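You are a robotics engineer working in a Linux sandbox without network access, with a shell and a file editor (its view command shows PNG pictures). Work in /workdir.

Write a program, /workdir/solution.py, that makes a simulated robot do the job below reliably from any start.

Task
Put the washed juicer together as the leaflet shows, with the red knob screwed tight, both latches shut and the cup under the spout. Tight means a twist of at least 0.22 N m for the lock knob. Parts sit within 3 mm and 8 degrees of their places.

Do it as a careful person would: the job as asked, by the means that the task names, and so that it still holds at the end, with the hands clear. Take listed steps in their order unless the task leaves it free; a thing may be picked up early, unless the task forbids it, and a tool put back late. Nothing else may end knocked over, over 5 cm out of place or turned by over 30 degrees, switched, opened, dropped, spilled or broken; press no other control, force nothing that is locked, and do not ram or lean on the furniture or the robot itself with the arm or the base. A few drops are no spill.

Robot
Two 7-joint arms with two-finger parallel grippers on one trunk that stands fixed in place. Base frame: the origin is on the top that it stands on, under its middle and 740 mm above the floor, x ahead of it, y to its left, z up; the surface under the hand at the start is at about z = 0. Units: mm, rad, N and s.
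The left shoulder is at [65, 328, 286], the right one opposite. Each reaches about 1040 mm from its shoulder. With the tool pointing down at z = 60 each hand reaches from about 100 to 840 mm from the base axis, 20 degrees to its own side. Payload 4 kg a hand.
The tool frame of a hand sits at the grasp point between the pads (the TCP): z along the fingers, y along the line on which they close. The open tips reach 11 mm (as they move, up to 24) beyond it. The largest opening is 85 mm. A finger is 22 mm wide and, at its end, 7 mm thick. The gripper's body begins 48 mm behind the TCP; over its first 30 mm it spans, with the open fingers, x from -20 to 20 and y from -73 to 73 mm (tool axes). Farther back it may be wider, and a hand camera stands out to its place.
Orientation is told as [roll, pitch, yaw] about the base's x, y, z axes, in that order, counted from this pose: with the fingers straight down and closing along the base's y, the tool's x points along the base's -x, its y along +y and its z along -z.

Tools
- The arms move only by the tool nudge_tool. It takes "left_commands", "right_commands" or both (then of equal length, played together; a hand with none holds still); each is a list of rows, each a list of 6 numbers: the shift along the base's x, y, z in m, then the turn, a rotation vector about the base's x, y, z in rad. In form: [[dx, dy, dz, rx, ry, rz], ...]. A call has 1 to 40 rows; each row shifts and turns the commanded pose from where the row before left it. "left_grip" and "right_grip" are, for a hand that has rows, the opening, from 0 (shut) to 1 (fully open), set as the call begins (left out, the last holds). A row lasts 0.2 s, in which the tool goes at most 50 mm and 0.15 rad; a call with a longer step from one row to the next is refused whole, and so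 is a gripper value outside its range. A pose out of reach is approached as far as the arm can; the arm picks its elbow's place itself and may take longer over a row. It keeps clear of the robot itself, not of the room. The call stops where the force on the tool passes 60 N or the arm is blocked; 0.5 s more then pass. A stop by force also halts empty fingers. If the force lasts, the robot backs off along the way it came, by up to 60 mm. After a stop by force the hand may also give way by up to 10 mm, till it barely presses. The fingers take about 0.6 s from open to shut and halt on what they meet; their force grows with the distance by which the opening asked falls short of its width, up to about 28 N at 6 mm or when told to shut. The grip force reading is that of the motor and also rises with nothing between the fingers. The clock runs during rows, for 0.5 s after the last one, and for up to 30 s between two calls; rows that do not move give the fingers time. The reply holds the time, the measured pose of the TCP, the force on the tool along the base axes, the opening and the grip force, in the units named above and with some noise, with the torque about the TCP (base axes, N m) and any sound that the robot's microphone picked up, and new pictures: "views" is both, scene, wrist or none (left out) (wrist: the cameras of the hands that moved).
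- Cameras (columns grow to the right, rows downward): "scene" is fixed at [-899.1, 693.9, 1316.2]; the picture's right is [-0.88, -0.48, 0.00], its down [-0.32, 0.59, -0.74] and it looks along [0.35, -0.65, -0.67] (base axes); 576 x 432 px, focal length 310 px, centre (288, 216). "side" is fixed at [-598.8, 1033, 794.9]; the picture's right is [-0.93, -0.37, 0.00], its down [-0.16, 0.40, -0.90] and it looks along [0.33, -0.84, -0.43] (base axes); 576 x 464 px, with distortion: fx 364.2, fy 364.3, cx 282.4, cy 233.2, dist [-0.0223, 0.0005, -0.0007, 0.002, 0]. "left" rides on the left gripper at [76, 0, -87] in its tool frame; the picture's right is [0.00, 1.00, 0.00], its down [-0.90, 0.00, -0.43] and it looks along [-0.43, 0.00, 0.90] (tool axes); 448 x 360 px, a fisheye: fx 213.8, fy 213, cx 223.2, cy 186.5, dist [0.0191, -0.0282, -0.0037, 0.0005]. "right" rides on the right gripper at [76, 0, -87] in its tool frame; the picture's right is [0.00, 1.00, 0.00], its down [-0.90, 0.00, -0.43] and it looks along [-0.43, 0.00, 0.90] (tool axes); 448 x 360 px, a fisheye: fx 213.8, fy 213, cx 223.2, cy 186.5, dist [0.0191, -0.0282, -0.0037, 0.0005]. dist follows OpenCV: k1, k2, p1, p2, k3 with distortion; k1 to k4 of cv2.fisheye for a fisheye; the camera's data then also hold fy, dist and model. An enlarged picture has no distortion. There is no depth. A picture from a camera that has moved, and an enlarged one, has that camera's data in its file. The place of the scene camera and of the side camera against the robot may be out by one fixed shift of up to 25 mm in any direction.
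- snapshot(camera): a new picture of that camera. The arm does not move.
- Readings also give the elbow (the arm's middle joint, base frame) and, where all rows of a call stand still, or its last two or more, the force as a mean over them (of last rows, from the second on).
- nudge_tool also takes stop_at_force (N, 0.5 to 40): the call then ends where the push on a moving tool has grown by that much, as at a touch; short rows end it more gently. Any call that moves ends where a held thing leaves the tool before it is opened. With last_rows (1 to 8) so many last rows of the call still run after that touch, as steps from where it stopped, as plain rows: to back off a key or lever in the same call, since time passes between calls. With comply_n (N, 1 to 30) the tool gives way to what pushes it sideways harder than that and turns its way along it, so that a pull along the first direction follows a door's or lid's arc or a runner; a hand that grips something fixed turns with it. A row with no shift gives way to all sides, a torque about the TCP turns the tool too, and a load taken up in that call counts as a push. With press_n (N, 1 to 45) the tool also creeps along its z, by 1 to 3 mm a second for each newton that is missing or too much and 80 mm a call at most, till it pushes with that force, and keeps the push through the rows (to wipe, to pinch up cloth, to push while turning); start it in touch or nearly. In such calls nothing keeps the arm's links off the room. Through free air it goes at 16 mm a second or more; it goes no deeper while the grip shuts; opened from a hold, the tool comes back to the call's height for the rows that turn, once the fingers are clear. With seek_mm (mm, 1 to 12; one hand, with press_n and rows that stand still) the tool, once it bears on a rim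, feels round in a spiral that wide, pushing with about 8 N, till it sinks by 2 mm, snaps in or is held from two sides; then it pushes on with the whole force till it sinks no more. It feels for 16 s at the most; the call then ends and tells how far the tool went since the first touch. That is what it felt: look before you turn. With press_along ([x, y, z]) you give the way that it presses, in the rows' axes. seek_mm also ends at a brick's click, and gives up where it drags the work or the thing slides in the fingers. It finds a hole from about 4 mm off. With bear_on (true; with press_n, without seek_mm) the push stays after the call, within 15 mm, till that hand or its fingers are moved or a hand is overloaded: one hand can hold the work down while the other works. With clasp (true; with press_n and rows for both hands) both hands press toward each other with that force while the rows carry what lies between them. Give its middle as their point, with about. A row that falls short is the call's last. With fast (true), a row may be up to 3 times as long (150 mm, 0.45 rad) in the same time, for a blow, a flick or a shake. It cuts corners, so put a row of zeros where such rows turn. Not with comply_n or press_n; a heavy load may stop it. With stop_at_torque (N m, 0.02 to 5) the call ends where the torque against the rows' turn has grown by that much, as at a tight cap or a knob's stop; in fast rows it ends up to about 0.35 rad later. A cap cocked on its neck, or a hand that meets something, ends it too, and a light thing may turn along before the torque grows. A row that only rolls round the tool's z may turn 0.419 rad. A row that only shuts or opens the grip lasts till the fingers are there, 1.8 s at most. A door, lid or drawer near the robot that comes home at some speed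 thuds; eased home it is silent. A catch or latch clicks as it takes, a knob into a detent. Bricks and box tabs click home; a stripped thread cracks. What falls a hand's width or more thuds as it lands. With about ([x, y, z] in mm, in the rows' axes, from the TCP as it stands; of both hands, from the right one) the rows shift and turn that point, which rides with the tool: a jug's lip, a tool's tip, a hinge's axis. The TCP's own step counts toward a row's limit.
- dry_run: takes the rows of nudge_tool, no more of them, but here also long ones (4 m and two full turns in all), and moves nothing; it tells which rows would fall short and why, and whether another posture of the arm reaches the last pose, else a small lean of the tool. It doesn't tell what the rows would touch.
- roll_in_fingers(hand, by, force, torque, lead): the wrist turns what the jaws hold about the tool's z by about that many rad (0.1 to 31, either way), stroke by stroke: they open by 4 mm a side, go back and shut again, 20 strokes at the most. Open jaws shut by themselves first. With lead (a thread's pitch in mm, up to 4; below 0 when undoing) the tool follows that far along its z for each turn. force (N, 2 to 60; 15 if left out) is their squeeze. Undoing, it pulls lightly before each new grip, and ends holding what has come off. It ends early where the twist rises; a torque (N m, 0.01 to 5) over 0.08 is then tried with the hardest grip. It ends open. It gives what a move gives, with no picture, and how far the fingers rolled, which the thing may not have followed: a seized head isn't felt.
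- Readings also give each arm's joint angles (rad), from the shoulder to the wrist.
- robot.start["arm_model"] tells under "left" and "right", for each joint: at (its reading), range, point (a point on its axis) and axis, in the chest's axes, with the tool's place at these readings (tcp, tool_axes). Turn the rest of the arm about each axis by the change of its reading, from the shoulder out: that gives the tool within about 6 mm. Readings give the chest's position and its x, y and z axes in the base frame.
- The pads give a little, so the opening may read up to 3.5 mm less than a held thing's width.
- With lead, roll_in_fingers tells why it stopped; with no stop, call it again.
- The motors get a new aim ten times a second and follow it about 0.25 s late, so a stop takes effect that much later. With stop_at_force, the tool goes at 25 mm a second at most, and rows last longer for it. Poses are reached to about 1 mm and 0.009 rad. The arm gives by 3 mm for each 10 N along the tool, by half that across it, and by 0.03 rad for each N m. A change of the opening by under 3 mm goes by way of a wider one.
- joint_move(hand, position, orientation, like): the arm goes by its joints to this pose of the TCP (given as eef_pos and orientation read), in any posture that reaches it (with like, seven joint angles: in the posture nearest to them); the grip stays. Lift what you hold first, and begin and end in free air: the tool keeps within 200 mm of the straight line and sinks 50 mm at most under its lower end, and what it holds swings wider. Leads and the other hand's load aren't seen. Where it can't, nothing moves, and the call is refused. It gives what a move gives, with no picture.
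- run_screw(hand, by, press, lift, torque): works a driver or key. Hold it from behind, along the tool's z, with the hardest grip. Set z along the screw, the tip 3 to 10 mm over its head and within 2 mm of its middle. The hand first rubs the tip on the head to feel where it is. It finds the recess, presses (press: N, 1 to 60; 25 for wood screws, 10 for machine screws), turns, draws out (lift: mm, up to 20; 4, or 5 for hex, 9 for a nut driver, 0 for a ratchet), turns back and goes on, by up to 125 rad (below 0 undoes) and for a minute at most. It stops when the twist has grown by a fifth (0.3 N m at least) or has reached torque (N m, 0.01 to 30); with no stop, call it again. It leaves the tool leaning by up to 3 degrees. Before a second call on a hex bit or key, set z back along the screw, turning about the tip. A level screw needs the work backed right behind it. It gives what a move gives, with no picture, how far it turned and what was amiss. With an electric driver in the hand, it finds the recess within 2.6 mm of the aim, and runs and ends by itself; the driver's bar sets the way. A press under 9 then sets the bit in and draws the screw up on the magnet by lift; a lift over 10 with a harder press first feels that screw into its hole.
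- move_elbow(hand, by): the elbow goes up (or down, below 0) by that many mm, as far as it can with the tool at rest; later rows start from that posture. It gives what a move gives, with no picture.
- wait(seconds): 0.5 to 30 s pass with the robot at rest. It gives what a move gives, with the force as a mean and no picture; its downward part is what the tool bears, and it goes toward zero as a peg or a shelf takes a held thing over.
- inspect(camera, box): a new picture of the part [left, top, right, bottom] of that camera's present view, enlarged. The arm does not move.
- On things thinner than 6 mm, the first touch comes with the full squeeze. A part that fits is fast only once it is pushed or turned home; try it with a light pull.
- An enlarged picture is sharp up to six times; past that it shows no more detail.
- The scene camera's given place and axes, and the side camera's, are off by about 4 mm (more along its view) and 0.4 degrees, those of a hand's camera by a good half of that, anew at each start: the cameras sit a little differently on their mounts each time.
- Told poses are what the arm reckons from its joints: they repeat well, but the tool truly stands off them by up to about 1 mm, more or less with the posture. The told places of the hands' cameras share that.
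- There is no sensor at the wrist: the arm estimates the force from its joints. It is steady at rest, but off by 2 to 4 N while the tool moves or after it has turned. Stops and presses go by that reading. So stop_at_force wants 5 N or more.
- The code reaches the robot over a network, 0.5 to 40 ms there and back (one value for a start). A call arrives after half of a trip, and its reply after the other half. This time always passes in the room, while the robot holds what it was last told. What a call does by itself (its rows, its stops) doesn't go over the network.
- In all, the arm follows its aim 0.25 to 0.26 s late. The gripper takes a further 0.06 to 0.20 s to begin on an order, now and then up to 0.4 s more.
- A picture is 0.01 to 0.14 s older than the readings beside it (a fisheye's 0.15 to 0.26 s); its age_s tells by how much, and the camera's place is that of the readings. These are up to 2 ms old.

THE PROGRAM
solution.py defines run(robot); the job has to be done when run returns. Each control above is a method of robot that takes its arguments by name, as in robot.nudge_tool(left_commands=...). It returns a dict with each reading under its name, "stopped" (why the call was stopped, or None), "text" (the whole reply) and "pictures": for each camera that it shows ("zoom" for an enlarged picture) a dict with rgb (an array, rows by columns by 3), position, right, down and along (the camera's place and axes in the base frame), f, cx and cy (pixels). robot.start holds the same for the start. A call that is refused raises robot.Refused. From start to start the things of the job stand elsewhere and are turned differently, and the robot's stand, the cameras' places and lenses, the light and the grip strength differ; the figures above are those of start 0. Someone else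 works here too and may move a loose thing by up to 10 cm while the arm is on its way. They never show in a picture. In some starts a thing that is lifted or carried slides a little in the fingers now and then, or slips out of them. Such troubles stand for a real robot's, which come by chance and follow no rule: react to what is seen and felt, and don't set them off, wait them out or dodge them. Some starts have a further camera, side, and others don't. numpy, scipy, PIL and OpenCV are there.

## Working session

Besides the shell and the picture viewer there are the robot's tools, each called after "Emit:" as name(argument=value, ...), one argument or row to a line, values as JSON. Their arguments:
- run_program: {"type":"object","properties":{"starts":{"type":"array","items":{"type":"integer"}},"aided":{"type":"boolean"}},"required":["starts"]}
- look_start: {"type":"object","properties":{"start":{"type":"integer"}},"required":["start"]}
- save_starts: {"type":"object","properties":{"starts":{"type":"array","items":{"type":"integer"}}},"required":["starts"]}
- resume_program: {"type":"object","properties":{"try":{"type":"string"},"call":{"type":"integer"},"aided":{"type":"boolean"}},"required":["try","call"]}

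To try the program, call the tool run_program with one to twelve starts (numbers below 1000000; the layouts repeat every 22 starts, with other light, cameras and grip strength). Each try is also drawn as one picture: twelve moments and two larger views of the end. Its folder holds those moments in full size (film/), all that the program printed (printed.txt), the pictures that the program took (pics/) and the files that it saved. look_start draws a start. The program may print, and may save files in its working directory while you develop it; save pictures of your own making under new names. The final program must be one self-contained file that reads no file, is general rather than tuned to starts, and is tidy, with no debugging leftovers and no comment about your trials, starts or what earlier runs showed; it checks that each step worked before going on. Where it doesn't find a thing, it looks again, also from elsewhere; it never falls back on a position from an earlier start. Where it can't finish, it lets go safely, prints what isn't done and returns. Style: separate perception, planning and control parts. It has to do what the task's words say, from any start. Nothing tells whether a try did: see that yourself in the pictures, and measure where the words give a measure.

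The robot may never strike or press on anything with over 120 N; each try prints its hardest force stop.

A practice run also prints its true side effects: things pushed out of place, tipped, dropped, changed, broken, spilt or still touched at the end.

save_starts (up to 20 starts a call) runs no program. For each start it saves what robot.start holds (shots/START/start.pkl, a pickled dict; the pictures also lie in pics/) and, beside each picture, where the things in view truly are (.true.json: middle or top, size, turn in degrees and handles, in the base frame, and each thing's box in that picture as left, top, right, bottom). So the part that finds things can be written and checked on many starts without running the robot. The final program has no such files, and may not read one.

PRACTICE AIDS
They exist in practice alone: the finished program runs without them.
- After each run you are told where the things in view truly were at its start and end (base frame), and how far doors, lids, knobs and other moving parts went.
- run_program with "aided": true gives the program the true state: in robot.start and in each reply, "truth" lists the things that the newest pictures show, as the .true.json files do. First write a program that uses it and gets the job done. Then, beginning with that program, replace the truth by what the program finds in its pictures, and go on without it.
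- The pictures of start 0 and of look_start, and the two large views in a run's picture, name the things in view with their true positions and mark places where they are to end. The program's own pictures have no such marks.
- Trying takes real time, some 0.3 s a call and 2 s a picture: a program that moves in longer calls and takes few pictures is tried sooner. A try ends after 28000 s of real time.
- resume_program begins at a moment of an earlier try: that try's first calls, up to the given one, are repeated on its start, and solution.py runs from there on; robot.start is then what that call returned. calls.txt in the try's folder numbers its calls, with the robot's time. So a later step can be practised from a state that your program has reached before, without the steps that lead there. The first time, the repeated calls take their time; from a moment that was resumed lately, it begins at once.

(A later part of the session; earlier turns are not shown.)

```bash
cd /workdir; sed -n 1,420p src/f_planning.py
```

```text
from e_search import *

# ======================================================================================
# Planning, part 1: what the arms reach and what they keep clear of
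# ======================================================================================

SWIVELS = np.radians([0, 20, -20, 40, -40, 60, -60])
LEAST_MARGIN = np.array([0.1, 0.1, 0.1, 0.08, 0.1, 0.06, 0.2])
LEAST_BEND = 0.3
MAST_BALLS = np.array([(0, 0, z, 20) for z in range(120, 800, 30)] + [(30, 0, 900, 95)], float)


class Arm:
    """One arm, taken as a ball shoulder, an elbow and a ball wrist."""

    def __init__(self, start, hand):
        model = start["arm_model"][hand]
        chest = frame(start["chest position"], np.array(start["chest axes"]).T)
        self.limits = np.array(model["range"])
        carried, self.joints = chest, []
        for reading, point, axis in zip(model["at"], model["point"], model["axis"]):
            self.joints.append((apply(carried, point), unit(carried[:3, :3] @ axis)))
            carried = carried @ frame(point, rot(-reading * unit(axis))) @ shift(*-np.array(point))
        self.stretched = carried @ frame(model["tcp"], np.array(model["tool_axes"]).T)
        self.signs = np.sign([axis[1] + axis[2] for _, axis in self.joints])
        heights = [point[2] for point, _ in self.joints[1::2]] + [self.stretched[2, 3]]
        self.shoulder = np.array([*self.joints[0][0][:2], heights[0]])
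        self.upper, self.fore, self.hand = np.diff(heights)

    def forward(self, postures):
        """The tool's pose and the elbow for each row of joint angles."""
        carried = [np.eye(4)]
        for angles, (point, axis) in zip(postures.T, self.joints):
            hinge = np.tile(np.eye(4), (len(angles), 1, 1))
            hinge[:, :3, :3] = rot(np.outer(angles, axis))
            carried.append(carried[-1] @ shift(*point) @ hinge @ shift(*-point))
        return carried[-1] @ self.stretched, (carried[3] @ shift(*self.joints[3][0]))[:, :3, 3]

    def bearing(self, point):
        return math.atan2(point[1] - self.shoulder[1], point[0] - self.shoulder[0])

    def postures(self, tools):
        """Joint angles and elbows for each tool pose and each swivel of the elbow."""
        wrist = tools[:, :3, 3] - self.hand * tools[:, :3, 2] - self.shoulder
        span = np.linalg.norm(wrist, axis=1)
        line = unit(wrist)
        side = unit(np.cross(UP, line))
        lift = np.arccos(np.clip((self.upper ** 2 + span ** 2 - self.fore ** 2) / (2 * self.upper * span), -1, 1))
        outward = np.cos(SWIVELS)[:, None] * np.cross(line, side)[:, None] + np.sin(SWIVELS)[:, None] * side[:, None]
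        upper = (np.cos(lift)[:, None] * line)[:, None] + np.sin(lift)[:, None, None] * outward
        fore = unit(wrist[:, None] - self.upper * upper)
        heading = np.arctan2(line[:, 1], line[:, 0])[:, None]
        q1 = heading + wrap(np.arctan2(upper[..., 1], upper[..., 0]) - heading, math.pi)
        q2 = np.arctan2(upper[..., 0] * np.cos(q1) + upper[..., 1] * np.sin(q1), upper[..., 2])
        axes = axis_turns(2, q1) @ axis_turns(1, q2)
        fore = np.einsum("nkji,nkj->nki", axes, fore)
        q3, q4 = np.arctan2(fore[..., 1], fore[..., 0]), np.arccos(np.clip(fore[..., 2], -1, 1))
        axes = axes @ axis_turns(2, q3) @ axis_turns(1, q4)
        rest = np.swapaxes(axes, -1, -2) @ (tools[:, :3, :3] @ self.stretched[:3, :3].T)[:, None]
        q5, q7 = np.arctan2(rest[..., 1, 2], rest[..., 0, 2]), np.arctan2(rest[..., 2, 1], -rest[..., 2, 0])
        q6 = np.arccos(np.clip(rest[..., 2, 2], -1, 1))
        return np.stack([wrap(q1), q2, q3, q4, q5, q6, q7], -1) * self.signs, self.shoulder + self.upper * upper

    def balls(self, tools, elbows):
        """The upper arm, forearm and hand as rows of x, y, z and radius; six, five and seven of them."""
        wrist = tools[..., :3, 3] - self.hand * tools[..., :3, 2]
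        camera = tools[..., :3, :3] @ (62, 0, -135) + tools[..., :3, 3]
        tcp = tools[..., :3, 3]
        rows = [(self.shoulder + s * (elbows - self.shoulder), 58) for s in np.linspace(0.15, 1, 6)]
        rows += [(elbows + s * (wrist - elbows), 52) for s in np.linspace(0.2, 1, 5)]
        rows += [(wrist + s * (tcp - wrist), r) for s, r in ((0.17, 48), (0.34, 46), (0.5, 46), (0.66, 50), (0.8, 60), (0.97, 30))]
        rows += [(camera, 48)]
        return np.stack([np.concatenate([np.broadcast_to(p, elbows.shape), np.full(elbows.shape[:-1] + (1,), r)], -1)
                         for p, r in rows], -2)

    def room(self, tools, elbows, obstacles):
        """The arm's gap to the obstacles, or that of its hand to its upper arm."""
        balls = self.balls(tools, elbows).astype(np.float32)
        return np.minimum(ball_gap(balls[..., :14, :], obstacles.astype(np.float32)), ball_gap(balls[..., 11:, :], balls[..., :4, :]))

    def options(self, tools, obstacles):
        """For each tool pose and each swivel: how awkward the posture is (infinite if out of reach), and that posture."""
        angles, elbows = self.postures(tools)
        margin = np.minimum(angles - self.limits[:, 0], self.limits[:, 1] - angles) - LEAST_MARGIN
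        margin[..., 3] = np.minimum(margin[..., 3], angles[..., 3] - LEAST_BEND)
        room = self.room(tools[:, None], elbows, obstacles)
        cost = 1.5 * np.exp(-np.maximum(margin, 0) / 0.15).sum(-1) + 3 * np.exp(-np.maximum(room, 0) / 20) + 1.5 * SWIVELS ** 2
        cost[(margin < 0).any(-1) | (room < 5)] = np.inf
        return cost, angles


def ball_gap(these, those):
    """The narrowest gap between two sets of balls."""
    a, b = these[..., :, None, :], those[..., None, :, :]
    apart = np.sqrt(sum((a[..., k] - b[..., k]) ** 2 for k in range(3)))
    return (apart - a[..., 3] - b[..., 3]).min((-1, -2))


FAR_ENOUGH = 25.0


def hand_clearance(tools, opening, cloud, enough=FAR_ENOUGH):
    """For each tool pose, the distance from the hand to the nearest point of the cloud, up to `enough`."""
    poses, sizes = (array.astype(np.float32) for array in hand_boxes(round(opening)))
    corners = hand_corners(tools, opening)
    cloud = cloud[cloud[:, 2] > corners[..., 2].min() - enough]
    cloud = cloud[((cloud > corners.min((0, 1)) - enough) & (cloud < corners.max((0, 1)) + enough)).all(1)]
    out = np.full(len(tools), float(enough))
    for k, tool in enumerate(tools):
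        x, y, z = inverse(tool)[:3].astype(np.float32) @ np.vstack([cloud.T, np.ones(len(cloud), np.float32)])
        x_, y = np.abs(x), np.abs(y)
        near = (y < 76 + enough) & (z < 25 + enough) & ((x_ < 20 + enough) | ((z < enough - 70) & (x_ < 102 + enough)))
        local = np.column_stack([x[near], y[near], z[near]])
        beyond = np.abs((local - poses[:, None, :3, 3]) @ poses[:, :3, :3]) - sizes[:, None]
        outside = np.maximum(np.maximum(beyond[..., 0], beyond[..., 1]), beyond[..., 2])
        near = outside < enough
        distance = np.linalg.norm(np.maximum(beyond[near], 0), axis=-1) + np.minimum(outside[near], 0)
        out[k] = distance.min(initial=enough)
    return out


@functools.lru_cache(maxsize=None)
def box_corners(opening):
    half = np.array([apply(pose, CUBE_CORNERS * size) for pose, size in zip(*hand_boxes(opening))])
    return np.concatenate([half, half * (1, -1, 1)], 1).reshape(-1, 3)


def hand_corners(tools, opening):
    """The corners of the hand's boxes at each tool pose; the first 32 are those of the fingers."""
    tools = np.asarray(tools)
    return box_corners(round(opening)) @ np.swapaxes(tools[:, :3, :3], 1, 2) + tools[:, None, :3, 3]


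def glide(poses, step=12.0):
    """The poses with more in between, no farther apart than `step` mm or its worth in turning."""
    out = [poses[0]]
    for a, b in zip(poses, poses[1:]):
        distance, angle = gap(a, b)
        count = max(1, math.ceil(max(distance, 320 * angle) / step))
        out += [between(a, b, (k + 1) / count) for k in range(count)]
    return np.array(out)


class Scene:
    """Where things are believed to be."""

    def __init__(self, arms):
        self.arms = arms
        self.things = {"mast": (MAST, np.eye(4))}
        self.things.update({f"{hand} foot": (ARM_FOOT, shift(*arm.shoulder[:2])) for hand, arm in arms.items()})
        self.clutter = np.zeros((0, 3))
        self.table, self.wall = None, math.inf
        self.idle, self.busy = {}, None
        self.assembly = [MOTOR.name]

    def put(self, part, pose):
        self.things[part.name] = (part.shape, pose)

    def take(self, part):
        self.things.pop(part.name, None)
        self.assembly = [name for name in self.assembly if name != part.name]

    def pose(self, part):
        return self.things[part.name][1] if part.name in self.things else None

    def put_latch(self, side, angle):
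        name = f"latch {side}"
        self.things[name] = (LATCH, self.pose(MOTOR) @ latch_pose(side, angle))
        self.assembly += [name] * (name not in self.assembly)

    def assembly_shape(self):
        """The juicer as built so far, in the motor unit's frame; without the cup, which nothing holds in its place."""
        back = inverse(self.pose(MOTOR))
        things = [self.things[name] for name in self.assembly if name != CUP.name]
        return functools.reduce(Shape.__add__, (shape.moved(back @ pose) for shape, pose in things))

    def move(self, part, pose):
        """Corrects a part's pose; the motor unit takes along what is built on it."""
        change = pose @ inverse(self.pose(part))
        for name in self.assembly if part is MOTOR else [part.name]:
            shape, old = self.things[name]
            self.things[name] = (shape, frame((change @ old)[:3, 3], rot(rotvec((change @ old)[:3, :3]))))

    def all_but(self, names):
        return [thing for name, thing in self.things.items() if name not in names]

    def solids(self, about, without):
        """The triangles of the things around a spot, but for those named."""
        return np.concatenate([shape.solid(pose) for shape, pose in self.all_but(without)
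                               if np.linalg.norm(pose[:2, 3] - about[:2]) < 330] + [np.zeros((0, 3, 3))])

    def seats(self, part):
        """The poses in which the part is home."""
        seat = self.pose(part.mate) @ part.seat
        return [upright(*seat[:3, 3], yaw_of(seat) + angle) for angle in part.turns()]

    def nearest_seat(self, part, pose):
        """The way of being home that is nearest to the pose."""
        seat = min(self.seats(part), key=lambda option: gap(option, pose)[1])
        return seat if part.period else upright(*seat[:3, 3], yaw_of(pose))

    def loose(self):
        """The parts that are not built in yet."""
        return [part for part in PARTS if part.name not in self.assembly]

    def sweep(self, part):
        """Forgets the clutter that lies where the part turns out to be."""
        outline = footprint(*self.things[part.name])
        self.clutter = self.clutter[[cv2.pointPolygonTest(outline, spot[:2].tolist(), True) < -25 for spot in self.clutter]]

    def footprints(self):
        return [footprint(*thing) for thing in self.things.values()]

    def mark_out_table(self):
        """Takes what things stand on for the table, and the back of the farthest for the wall."""
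        self.table = cv2.convexHull(np.concatenate(self.footprints()))
        self.wall = float(self.table[..., 0].max()) + 4

    def is_table(self, spot, margin):
        return cv2.pointPolygonTest(self.table, [*map(float, spot)], True) > margin

    def cloud(self, about, reach, without=None, spacing=3.0):
        """Points on everything within `reach` of the spot `about` on the table."""
        clouds = [self.clutter]
        for name, (shape, pose) in self.things.items():
            if name != without and np.linalg.norm(pose[:2, 3] - about[:2]) < reach + 250:
                clouds.append(apply(pose, shape.skin(spacing if shape not in (LEAFLET.shape, MAST, ARM_FOOT) else 8.0)))
        cloud = np.concatenate(clouds)
        return cloud[np.linalg.norm(cloud[:, :2] - about[:2], axis=1) < reach].astype(np.float32)

    def obstacles(self, hand):
        """The mast and the other arm, as balls."""
        return np.concatenate([MAST_BALLS, self.idle[other_hand(hand)]])

    def reach(self, hand, tools):
        """For each tool pose: how awkward the best posture is (infinite if there is none), and that posture."""
        tools = np.asarray(tools).reshape(-1, 4, 4)
        _, first, index = np.unique(np.round(tools.reshape(-1, 16), 2) + 0.0, axis=0, return_index=True, return_inverse=True)
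        cost, angles = map(np.concatenate, zip(*(self.arms[hand].options(tools[first[k:k + 200]], self.obstacles(hand))
                                                 for k in range(0, len(first), 200))))
        best = (index.ravel(), cost.argmin(1)[index.ravel()])
        return cost[best], angles[best]

    def posture_before(self, hand, tools):
        """The posture at the first tool pose that best serves the others too, or None."""
        cost, angles = self.arms[hand].options(np.array(tools), self.obstacles(hand))
        total = cost[0] + np.minimum(cost[1:], 30).sum(0)
        return angles[0, total.argmin()] if np.isfinite(total.min()) else None

    def room(self, tools, opening):
        """For each tool pose, how far the hand behind its fingers keeps from the table and the wall."""
        corners = hand_corners(tools, opening)[:, 32:]
        return np.minimum(corners[..., 2].min(1) - 3, self.wall - corners[..., 0].max(1))

    def clearance(self, tools, opening, cloud, enough=FAR_ENOUGH):
        return np.minimum(hand_clearance(tools, opening, cloud, enough), self.room(tools, opening))

    def rest_pose(self, hand):
        arm = self.arms[hand]
        bearing = math.copysign(1.25, arm.shoulder[1])
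        return frame((*(arm.shoulder + polar(380, bearing))[:2], 380), rot((0, 0, bearing + math.pi / 2)) @ TOOL_DOWN)

    def rest_balls(self, hand):
        tool = self.rest_pose(hand)
        return self.arms[hand].balls(tool, self.arms[hand].postures(tool[None])[1][0, 0])


class Transit:
    """A move from the tool pose `start` to `goal` that keeps `berth` clear. `load` is a cloud in the tool's frame."""

    def __init__(self, scene, hand, start, goal, opening, load, berth):
        self.scene, self.hand, self.arm = scene, hand, scene.arms[hand]
        self.ends, self.opening, self.load, self.berth = np.array([start, goal]), opening, load, berth
        self.cloud = scene.cloud(self.ends[:, :3, 3].mean(0), gap(start, goal)[0] / 2 + 450, spacing=8.0)
        self.tree = cKDTree(self.cloud)
        self.at_ends = self.clearance(self.ends)

    def clearance(self, tools):
        free = self.scene.clearance(tools, self.opening, self.cloud)
        if self.load is not None:
            points = np.array([apply(tool, self.load) for tool in tools])
            near = self.tree.query(points, distance_upper_bound=FAR_ENOUGH)[0].min(1)
            free = np.minimum(free, np.minimum(near, points[..., 2].min(1)))
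        return free

    def is_free(self, tools):
        """Whether the hand keeps well clear of everything, or near the ends as clear as it is there."""
        from_ends = np.linalg.norm(tools[:, None, :3, 3] - self.ends[:, :3, 3], axis=-1)
        needed = np.minimum((self.at_ends + 0.15 * from_ends).min(1) - 2, self.berth)
        return all((self.clearance(tools[k::5]) > needed[k::5]).all() for k in range(min(5, len(tools))))

    def way(self, posture, last_posture):
        """The shortest free way as tool poses and the postures for them, or None."""
        for tools in sorted(ways(self.arm, *self.ends, last_posture[6] - posture[6]), key=way_length):
            cost, postures = self.scene.reach(self.hand, tools[1:])
            cost[-1], postures[-1] = 0, last_posture
            usable = np.flatnonzero(np.isfinite(cost))
            if (len(usable) == len(cost) - usable[0] and usable[0] <= 3
                    and np.abs(np.diff(postures[usable, 6])).max(initial=0) < 2 and self.is_free(glide(tools, 22))):
                return list(zip(tools[1:][usable], postures[usable]))
        return None

    def runs_straight(self, start, end):
        """Whether the joints may run evenly between two pairs of tool pose and posture."""
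        shares = np.linspace(0, 1, 5 + int(np.abs(end[1] - start[1]).max() / 0.06))[:, None]
        tools, elbows = self.arm.forward(start[1] + shares * (end[1] - start[1]))
        places, chord = tools[:, :3, 3], start[0][:3, 3] + shares * (end[0][:3, 3] - start[0][:3, 3])
        places += (1 - shares) * (chord[0] - places[0]) + shares * (chord[-1] - places[-1])
        room = self.arm.room(tools, elbows, self.scene.obstacles(self.hand))
        return (np.linalg.norm(places - chord, axis=1).max() < 130 and places[:, 2].min() > chord[:, 2].min() - 25
                and room.min() > min(room[0], room[-1], 25) - 4 and self.is_free(tools))


def way_length(way):
    steps = np.diff(way[:, :3, 3], axis=0)
    return np.linalg.norm(steps, axis=1).sum() + 0.3 * np.abs(steps[:, 2]).sum()


def ways(arm, start, goal, roll):
    """Ways that swing round the arm's foot, low or high and tight or wide, while the last joint turns by `roll`."""
    ends = (start, goal)
    bearings = np.array([arm.bearing(end[:3, 3]) for end in ends])
    radii = [np.linalg.norm(end[:2, 3] - arm.shoulder[:2]) for end in ends]
    yaws = np.array([yaw_of(end[:3, :3] @ TOOL_DOWN) for end in ends])
    leans = [rotvec(rot((0, 0, -yaw)) @ end[:3, :3] @ TOOL_DOWN) for yaw, end in zip(yaws, ends)]
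    expected = bearings[1] - bearings[0] - arm.signs[6] * roll
    yaws[1] = yaws[0] + expected + wrap(yaws[1] - yaws[0] - expected)
    s = np.linspace(0, 1, 21)
    direct = [(None, 1.0)]
    raised = list(itertools.product((0, 50, 100, 170, 250), (0.2, 0.6)))
    turning = ((0, 1), (0.5, 1), (0, 0.5))
    for when, (rise, ramp), bulge, erect in itertools.product(turning, direct + raised, (0, 90, -90, 180, -180), (0, 1)):
        if rise is None:
            u, z = s, np.interp(s, (0, 1), (start[2, 3], goal[2, 3]))
        else:
            top = max(start[2, 3], goal[2, 3]) + rise
            u = np.clip((s - 0.1) / 0.8, 0, 1) if ramp < 0.5 else s
            z = np.interp(s, (0, ramp, max(ramp, 0.8), 1), (start[2, 3], top, top, goal[2, 3]))
        arch = np.sin(math.pi * u)
        places = polar(np.interp(u, (0, 1), radii) + bulge * arch ** 0.7, np.interp(u, (0, 1), bearings), z)
        lean = (leans[0] + np.outer(u, leans[1] - leans[0])) * (1 - erect * arch ** 0.7)[:, None]
        way = np.tile(np.eye(4), (len(s), 1, 1))
        way[:, :3, 3] = places + (*arm.shoulder[:2], 0)
        way[:, :3, :3] = rot(np.outer(np.interp(u, when, yaws), UP)) @ rot(lean) @ TOOL_DOWN
        yield way


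# ======================================================================================
# Planning, part 2: grasps
# ======================================================================================

PICK_LIFT = 95.0
CHANGE_OF_HANDS = 0.7
Pick = collections.namedtuple("Pick", "hand grasp opening lift")
Place = collections.namedtuple("Place", "target lead opening")
Meeting = collections.namedtuple("Meeting", "pose grasp opening release")
Move = collections.namedtuple("Move", "pick place home meeting", defaults=[None])


def tightness(clearance):
    return max(4 * math.exp(-clearance / 2.5) - 0.17, 0) if clearance > 0.7 else math.inf


def best_opening(scene, tools, grasp, spares, around):
    """The cost and the opening with which the fingers best pass along `tools`."""
    best = (math.inf, FULL_OPENING)
    for spare in sorted({min(spare, grasp.spare) for spare in spares}, reverse=True):
        free = scene.clearance(tools[:1], grasp.width + spare, around, 11)[0] - 1
        if free > 0.7:
            free = min(free, scene.clearance(tools[1:], grasp.width + spare, around, 11).min() - 1)
        best = min(best, (tightness(min(free, spare / 2)), grasp.width + spare))
        if free > spare / 2 - 3 or free < 2 - spare / 2:
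            break
    return best


def backed(tool, distances):
    return np.array([tool @ shift(z=-distance) for distance in distances])


def way_out(tool, far):
    """The poses in which the open hand leaves a part: back along the fingers, a little or `far`, then straight up."""
    back = backed(tool, (0, 10, 25, 45) if far else (0, 6))
    return np.array([*back, *(shift(z=z) @ back[-1] for z in (8, 20, 40, 65))])


def letting_go(scene, grasp, target, lead, around):
    """The cost of bringing the hand in along `lead` and out again, and the opening to let go with."""
    tool = target @ grasp.tool
    if hand_corners([tool], grasp.width)[0, :, 2].min() < 0.7:
        return math.inf, FULL_OPENING
    cost, opening = best_opening(scene, way_out(tool, not grasp.fits), grasp, (16, 9, 5), around)
    if np.isfinite(cost) and len(lead) > 1:
        way_in = glide([shift(*offset) @ tool for offset in lead] + [tool], 18)
        cost += tightness(scene.clearance(way_in, grasp.width, around, 11).min() - 1)
    return cost, opening


def fallen_grasps(part, pose):
    """Pinches from above on a part that does not stand upright."""
    grasps = []
    for centre, closing, width, bite in part.waists:
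        closing = pose[:3, :3] @ closing
        if abs(closing[2]) < 0.3:
            grasps += pinches(apply(pose, centre), closing, width, bite, 2.0, cost=10 * closing[2] ** 2, along=closing * closing[2] - UP)
    own = apply(pose, part.shape.skin())
    return makeshift(grasp._replace(tool=inverse(pose) @ grasp.tool) for grasp in grasps
                     if hand_clearance([grasp.tool], grasp.width + 5, own, 1.0)[0] > 0.5
                     and hand_corners([grasp.tool], grasp.width)[..., 2].min() > 0.7)


def likeness(grasp, other):
    distance, angle = gap(grasp.tool, other.tool)
    return 1.3 * math.exp(-(distance / 20) ** 2 - (angle / 0.6) ** 2)


class Handling:
    """Chooses how a part is taken from where it stands and brought to a target; it shuns grasps that `failed`."""

    def __init__(self, scene, part, pose, failed=()):
```

```bash
cd /workdir; sed -n 420,710p src/f_planning.py
```

```text
    def __init__(self, scene, part, pose, failed=()):
        self.scene, self.part, self.pose = scene, part, pose
        self.grasps = part.grasps if is_upright(pose) else fallen_grasps(part, pose)
        self.in_part = np.array([grasp.tool for grasp in self.grasps])
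        self.around = scene.cloud(pose[:3, 3], 330, without=part.name)
        self.tree = cKDTree(scene.cloud(pose[:3, 3], 280, without=part.name, spacing=8.0))
        self._picks = {}
        tools = pose @ self.in_part
        self.lifts = np.stack([np.broadcast_to(UP, tools[:, :3, 2].shape), -tools[:, :3, 2]], 1) * PICK_LIFT
        self.pick_cost, self.pick_roll = {}, {}
        own = np.array([grasp.cost + sum(likeness(grasp, other) for other in failed) for grasp in self.grasps])
        for hand in HANDS:
            low, angles = scene.reach(hand, tools)
            above = np.repeat(tools[:, None], 2, 1)
            above[..., :3, 3] += self.lifts
            high = scene.reach(hand, above)[0].reshape(-1, 2)
            self.pick_cost[hand] = (low[:, None] + high) / 2 + own[:, None] + (0, 0.05)
            self.pick_cost[hand] += CHANGE_OF_HANDS * (hand != scene.busy)
            self.pick_roll[hand] = angles[:, 6]

    def pick(self, index, way):
        """The cost and the opening for one grasp, lifted straight up (way 0) or along the fingers."""
        if (index, way) not in self._picks:
            offsets = np.array([shift(*share * self.lifts[index, way]) for share in (0, 0.1, 0.22, 0.4, 0.65, 1)])
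            tools = offsets @ self.pose @ self.in_part[index]
            cost, opening = best_opening(self.scene, tools, self.grasps[index], (24, 16, 9, 5), self.around)
            if np.isfinite(cost):
                cost += self.scraping(offsets @ self.pose, self.tree)
            self._picks[index, way] = (cost, opening)
        return self._picks[index, way]

    def picks(self, most):
        """Up to `most` pairs of cost and Pick, cheapest first, of which no two are alike."""
        found = []
        for cost, hand, (index, way) in sorted((self.pick_cost[hand][at], hand, at) for hand in HANDS
                                               for at in zip(*np.nonzero(np.isfinite(self.pick_cost[hand])))):
            grasp = self.grasps[index]
            if len(found) < most and all(hand != pick.hand or likeness(grasp, pick.grasp) < 1 or other > cost + 1.5
                                         for other, pick in found):
                extra, opening = self.pick(index, way)
                if np.isfinite(extra):
                    found.append((cost + extra, Pick(hand, grasp, opening, self.lifts[index, way])))
        return sorted(found, key=lambda entry: entry[0])

    def scraping(self, poses, tree):
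        """The cost of the part's own way, which starts at rest."""
        points = np.array([apply(pose, self.part.shape.skin(8.0)) for pose in glide(poses)])
        free = tree.query(points, distance_upper_bound=FAR_ENOUGH)[0].min(1)
        return 0.0 if free.min() > min(free[0] - 1, 8) else tightness(free.min() - 4)

    def best(self, targets, leads, fitting=False):
        """The cheapest (cost, Pick, Place), or None.

        `leads` are (cost, shifts): the part passes those shifts from its target, in order, on its way in.
        """
        targets = np.asarray(targets)
        tools = targets[None] @ self.in_part[:, None]
        around = self.scene.cloud(targets[0, :3, 3], 380, without=self.part.name)
        entries = []
        for hand, (number, (lead_cost, lead)) in itertools.product(HANDS, enumerate(leads)):
            low, angles = self.scene.reach(hand, tools)
            high = self.scene.reach(hand, shift(*lead[0]) @ tools)[0]
            roll = np.abs(angles[:, 6].reshape(tools.shape[:2]) - self.pick_roll[hand][:, None])
            cost = (((low + high) / 2).reshape(tools.shape[:2]) + 0.04 * roll + lead_cost)[..., None] + self.pick_cost[hand][:, None]
            cost[[fitting and not grasp.fits for grasp in self.grasps]] = np.inf
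            entries += [(cost[at], hand, number, *at) for at in zip(*np.nonzero(np.isfinite(cost)))]
        best, places = None, {}
        for cost, hand, number, index, which, way in sorted(entries):
            if best is not None and cost >= best[0]:
                break
            lead, key = leads[number][1], (number, (np.round(tools[index, which], 1) + 0.0).tobytes())
            if key not in places:
                places[key] = letting_go(self.scene, self.grasps[index], targets[which], lead, around)
            cost += places[key][0]
            if np.isfinite(cost) and (best is None or cost < best[0]):
                pick_cost, opening = self.pick(index, way)
                if np.isfinite(pick_cost) and (best is None or cost + pick_cost < best[0]):
                    best = (cost + pick_cost, Pick(hand, self.grasps[index], opening, self.lifts[index, way]),
                            Place(targets[which], lead, places[key][1]))
        return best

    def relay(self, finish):
        """A move to a free spot on the table from which `finish(handling)` finds a good way home, or None."""
        best = None
        for spot in free_spots(self.scene, self.part, self.pose[:3, 3])[:5]:
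            stands = [upright(*spot, 0, a) @ shift(*-self.part.middle[:2]) for a in ALL_ROUND[::2]]
            for _ in range(3):
                first = self.best(stands, [(0.0, [UP * 70])])
                if first is None:
                    break
                second = finish(Handling(self.scene, self.part, first[2].target))
                if second is not None and (best is None or first[0] + second[0] < best[0]):
                    best = (first[0] + second[0], *first[1:])
                if not self.part.period or (second is not None and second[0] < 2.5):
                    break
                stands = [stand for stand in stands if gap(stand, first[2].target)[1] > 0.6]
            if best is not None and best[0] < 5:
                break
        return best


def free_spots(scene, part, origin, hand=None):
    """Spots on the table where a part that comes from `origin`, in that hand, could stand; the best first."""
    motor = scene.pose(MOTOR)[:2, 3]
    grid = np.stack(np.meshgrid(np.arange(120, scene.wall - 120, 15), np.arange(-900, 900, 15)), -1).reshape(-1, 2)
    cloud = scene.cloud(motor, 2000, without=part.name, spacing=8.0)
    size = np.linalg.norm(part.shape.skin(8.0)[:, :2] - part.middle[:2], axis=1).max()
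    room = cKDTree(cloud[:, :2]).query(grid)[0] - size
    cost = 4 * np.exp(-room / 22) + np.linalg.norm(grid - (motor + origin[:2]) / 2, axis=1) / 400
    nearest = min(HANDS, key=lambda name: np.linalg.norm(motor - scene.arms[name].shoulder[:2]))
    for name, arm in scene.arms.items():
        distance = np.linalg.norm(grid - arm.shoulder[:2], axis=1)
        awkward = np.maximum(np.maximum(330 - distance, distance - 580), 0) / 40
        cost += awkward if name in (nearest, hand) else 0.15 * np.minimum(awkward, 6)
    spots = []
    for k in np.argsort(cost):
        if room[k] > 15 and scene.is_table(grid[k], 0.7 * size) and all(np.linalg.norm(grid[k] - spot) > 110 for spot in spots):
            spots.append(grid[k])
            if len(spots) == 6:
                break
    return spots


RELAY_COST = 2.5


def plan_step(scene, part, failed=()):
    """The next Move of a part on its way home, or None."""
    if not is_upright(scene.pose(part)):
        return plan_righting(scene, part, failed)
    motor = scene.pose(MOTOR)
    seats = scene.seats(part)
    leads = [(0.0, [UP * part.hover])]
    if part is DRAWER:
        leads = [((70 - run) / 40, [(0, -run, part.hover), (0, -run, 2.5)]) for run in (70, 45, 25, 8)]
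    if part is TIP:
        leads = [(0.0, [(31, 0, part.hover), (31, 0, 0)])]
    leads = [(cost, np.array(shifts, float) @ motor[:3, :3].T) for cost, shifts in leads]
    if part is DRAWER:
        others = Scene(scene.arms)
        others.things = {name: thing for name, thing in scene.things.items() if name not in (MOTOR.name, part.name)}
        tree = cKDTree(others.cloud(motor[:3, 3], 450, spacing=8.0))
        leads = [(cost, lead) for cost, lead in leads[:-1]
                 if tree.query([apply(pose, part.shape.skin(8.0)) for pose in glide([shift(*s) @ seats[0] for s in lead] + seats)]
                               )[0].min() > 9] + leads[-1:]

    def finish(handling):
        return handling.best(seats, leads, fitting=True)

    handling = Handling(scene, part, scene.pose(part), failed)
    direct = finish(handling)
    if direct is None or direct[0] > RELAY_COST + 2:
        relay = handling.relay(finish)
        if relay is not None and (direct is None or relay[0] + RELAY_COST < direct[0]):
            return Move(*relay[1:], False)
    return None if direct is None else Move(*direct[1:], True)


def plan_set_down(scene, hand, origin, part, grasp):
    """Where a hand that comes from `origin` can put the part down, upright if the grasp allows; a Place or None."""
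    attitude = frame(rotation=np.eye(3) if grasp.tool[2, 2] < -0.5 else TOOL_DOWN @ grasp.tool[:3, :3].T)
    lowest = apply(attitude, part.shape.triangles)[..., 2].min()
    attitude[:3, 3] = -np.r_[apply(attitude, part.middle)[:2], lowest]
    for spot in free_spots(scene, part, origin, hand):
        stands = np.array([upright(*spot, 0, a) @ attitude for a in ALL_ROUND])
        cost = scene.reach(hand, stands @ grasp.tool)[0] + scene.reach(hand, shift(z=70) @ stands @ grasp.tool)[0]
        around = scene.cloud(spot, 330, without=part.name)
        for k in np.argsort(cost)[:min(8, np.isfinite(cost).sum())]:
            tight, opening = letting_go(scene, grasp, stands[k], [UP * 70], around)
            if np.isfinite(tight):
                return Place(stands[k], [UP * 70], opening)
    return None


MEETING_SPOTS = ((400, 0, 400), (480, 0, 430))
ATTITUDES = Rotation.random(500, random_state=1).as_matrix()
HAND_OVER_RUN = 90.0
LEVELLING_RUN = 55.0


def interlocks(part, given):
    """The grasps with which a second hand can take the part from a hand that holds it by `given`, with their costs."""
    run, release = (0, 10, 25, 50), given.width + min(given.spare, 12)
    giver = apply(given.tool, hand_shape(round(given.width)).skin())
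    giver, found = giver[np.linalg.norm(giver - part.middle, axis=1) < 230], []
    for grasp in sorted(part.grasps, key=lambda grasp: grasp.cost + 3 * (not grasp.fits)):
        free = hand_clearance([grasp.tool], grasp.width, giver, 15)[0]
        if free > 2.5 and len(found) < 12:
            opening = grasp.width + min(grasp.spare, 16)
            taker = apply(grasp.tool, hand_shape(round(grasp.width)).skin())
            free = min(free, hand_clearance(backed(grasp.tool, run), opening, giver, 15).min(),
                       hand_clearance(backed(given.tool, run), release, taker, 15).min())
            if free > 2.5:
                found.append((grasp.cost + tightness(free / 2), Meeting(None, grasp, opening, release)))
    return sorted(found, key=lambda entry: entry[0])


def meeting_pose(scene, giver, given, taken):
    """The cost and the pose of a part in the air at which both hands reach it, or None."""
    taker = other_hand(giver)
    poses = np.array([frame(spot, attitude) for spot in MEETING_SPOTS for attitude in ATTITUDES]) @ shift(*-given.tool[:3, 3])
    poses = poses[np.maximum((poses @ given.tool)[:, 2, 2], (poses @ taken.tool)[:, 2, 2]) < 0.3]
    if not len(poses):
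        return None
    cost, postures = scene.reach(giver, poses @ given.tool)
    cost = cost + scene.reach(taker, poses @ taken.tool)[0]
    best = None
    for k in np.argsort(cost)[:min(12, np.isfinite(cost).sum())]:
        tool, elbow = scene.arms[giver].forward(postures[k:k + 1])
        obstacles = np.concatenate([MAST_BALLS, scene.arms[giver].balls(tool[0], elbow[0])])
        run = backed(poses[k] @ taken.tool, (0, HAND_OVER_RUN))
        total = (cost[k] + scene.arms[taker].options(run, obstacles)[0].sum(0).min()
                 + scene.reach(giver, backed(tool[0], [HAND_OVER_RUN]))[0][0])
        if np.isfinite(total) and (best is None or total < best[0]):
            best = (total / 3, poses[k])
    return best


def plan_righting(scene, part, failed):
    """A Move that stands a fallen part up: one hand lifts it as it lies, the other takes it over by its top."""
    pose, best = scene.pose(part), (math.inf, None)
    if not fallen_grasps(part, pose):
        return None
    for cost, pick in Handling(scene, part, pose, failed).picks(10):
        for more, meeting in interlocks(part, pick.grasp)[:4] if cost < best[0] - 1 else []:
            found = meeting_pose(scene, pick.hand, pick.grasp, meeting.grasp)
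            if found is not None and cost + more + found[0] < best[0]:
                place = plan_set_down(scene, other_hand(pick.hand), found[1][:3, 3], part, meeting.grasp)
                if place is not None:
                    best = (cost + more + found[0], Move(pick, place, False, meeting._replace(pose=found[1])))
    return best[1]


def plan_levelling(scene):
    """The Pick with which the flat pads pinch the spout tip level where it hangs, or None."""
    seat, options = scene.seats(TIP)[0], []
    around = scene.cloud(seat[:3, 3], 330, without=TIP.name)
    for grasp in (grasp for grasp in TIP.grasps if abs(grasp.tool[1, 1]) > 0.99):
        way = backed(seat @ grasp.tool, (0, 10, 25, LEVELLING_RUN))
        cost, opening = best_opening(scene, way, grasp, (16, 9), around)
        cost += grasp.cost + tightness(scene.clearance(way, opening, around[around[:, 2] > 180]).min() / 3)
        options += [(cost + scene.reach(hand, way)[0].mean() + CHANGE_OF_HANDS * (hand != scene.busy),
                     Pick(hand, grasp, opening, way[-1, :3, 3] - way[0, :3, 3])) for hand in HANDS]
    cost, pick = min(options, key=lambda option: option[0])
    return pick if np.isfinite(cost) else None


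def plan_latch(scene, side):
    """The hand and the poses of its shut fingers, in the motor unit's frame, that push a latch home; or None."""
    motor, options = scene.pose(MOTOR), []
    outward, lengthwise = side * motor[:3, 0], motor[:3, 1]
    heads = np.array([apply(motor @ latch_pose(side, angle), LATCH_HEAD) for angle in np.linspace(LATCH_OPEN, -0.02, 8)])
    heads = np.vstack([heads[0] + 9 * outward, heads])
    around = scene.cloud(heads[0], 330, without=f"latch {side}")
    for flip, lean, sway in itertools.product((1, -1), np.radians([0, 12, -12, 25]), np.radians([0, 15, -15, 30, -30])):
        axes = rot(sway * outward) @ rot(lean * side * lengthwise) @ tool_frame((0, 0, 0), -UP, flip * lengthwise)[:3, :3]
        offset = axes @ (math.copysign(PAD_HALF_WIDTH, axes[:, 0] @ outward), 0, 13 - finger_reach(0))
        tools = np.array([frame(head + offset, axes) for head in heads])
        way = np.concatenate([[shift(z=60) @ tools[0]], tools[::3], [shift(z=60) @ tools[-1]]])
        fixed = tightness(scene.clearance(way, 0, around).min() - 2) + (lean / 0.4) ** 2 + (sway / 0.4) ** 2
        options += [(fixed + scene.reach(hand, way)[0].mean() + CHANGE_OF_HANDS * (hand != scene.busy), hand, tools)
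                    for hand in HANDS]
    cost, hand, tools = min(options, key=lambda option: option[0])
    return (hand, inverse(motor) @ tools) if np.isfinite(cost) else None


# ======================================================================================
# Planning, part 3: where to look from
# ======================================================================================


def station(x, y, yaw=math.pi / 2):
    """A tool pose high over the table whose camera looks down on the spot; it leans to see far to the side."""
    lean = np.clip(abs(y) - 760, 0, 160) / 600 * math.copysign(1, y)
    return frame((x, y, 400), rot((lean, 0, 0)) @ rot(UP * yaw) @ TOOL_DOWN)


def survey_rounds(near=None):
    """Lists of stations, each to be used if those before left something unfound."""
    rounds = [[station(310, y) for y in (700, 460, 220, -20, -260, -500, -740, -900)],
              [station(250, y, 1.1) for y in (-880, -620, -380, -140, 140, 340, 580, 860)],
              [station(430, y, 2.0) for y in (700, 440, 180, -80, -340, -600)]]
    if near is not None:
        x, y = np.clip(near[0], 290, 380), np.clip(near[1], -780, 700)
        rounds.insert(0, [station(x, y + aside) for aside in (160, -90)])
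    return rounds
```

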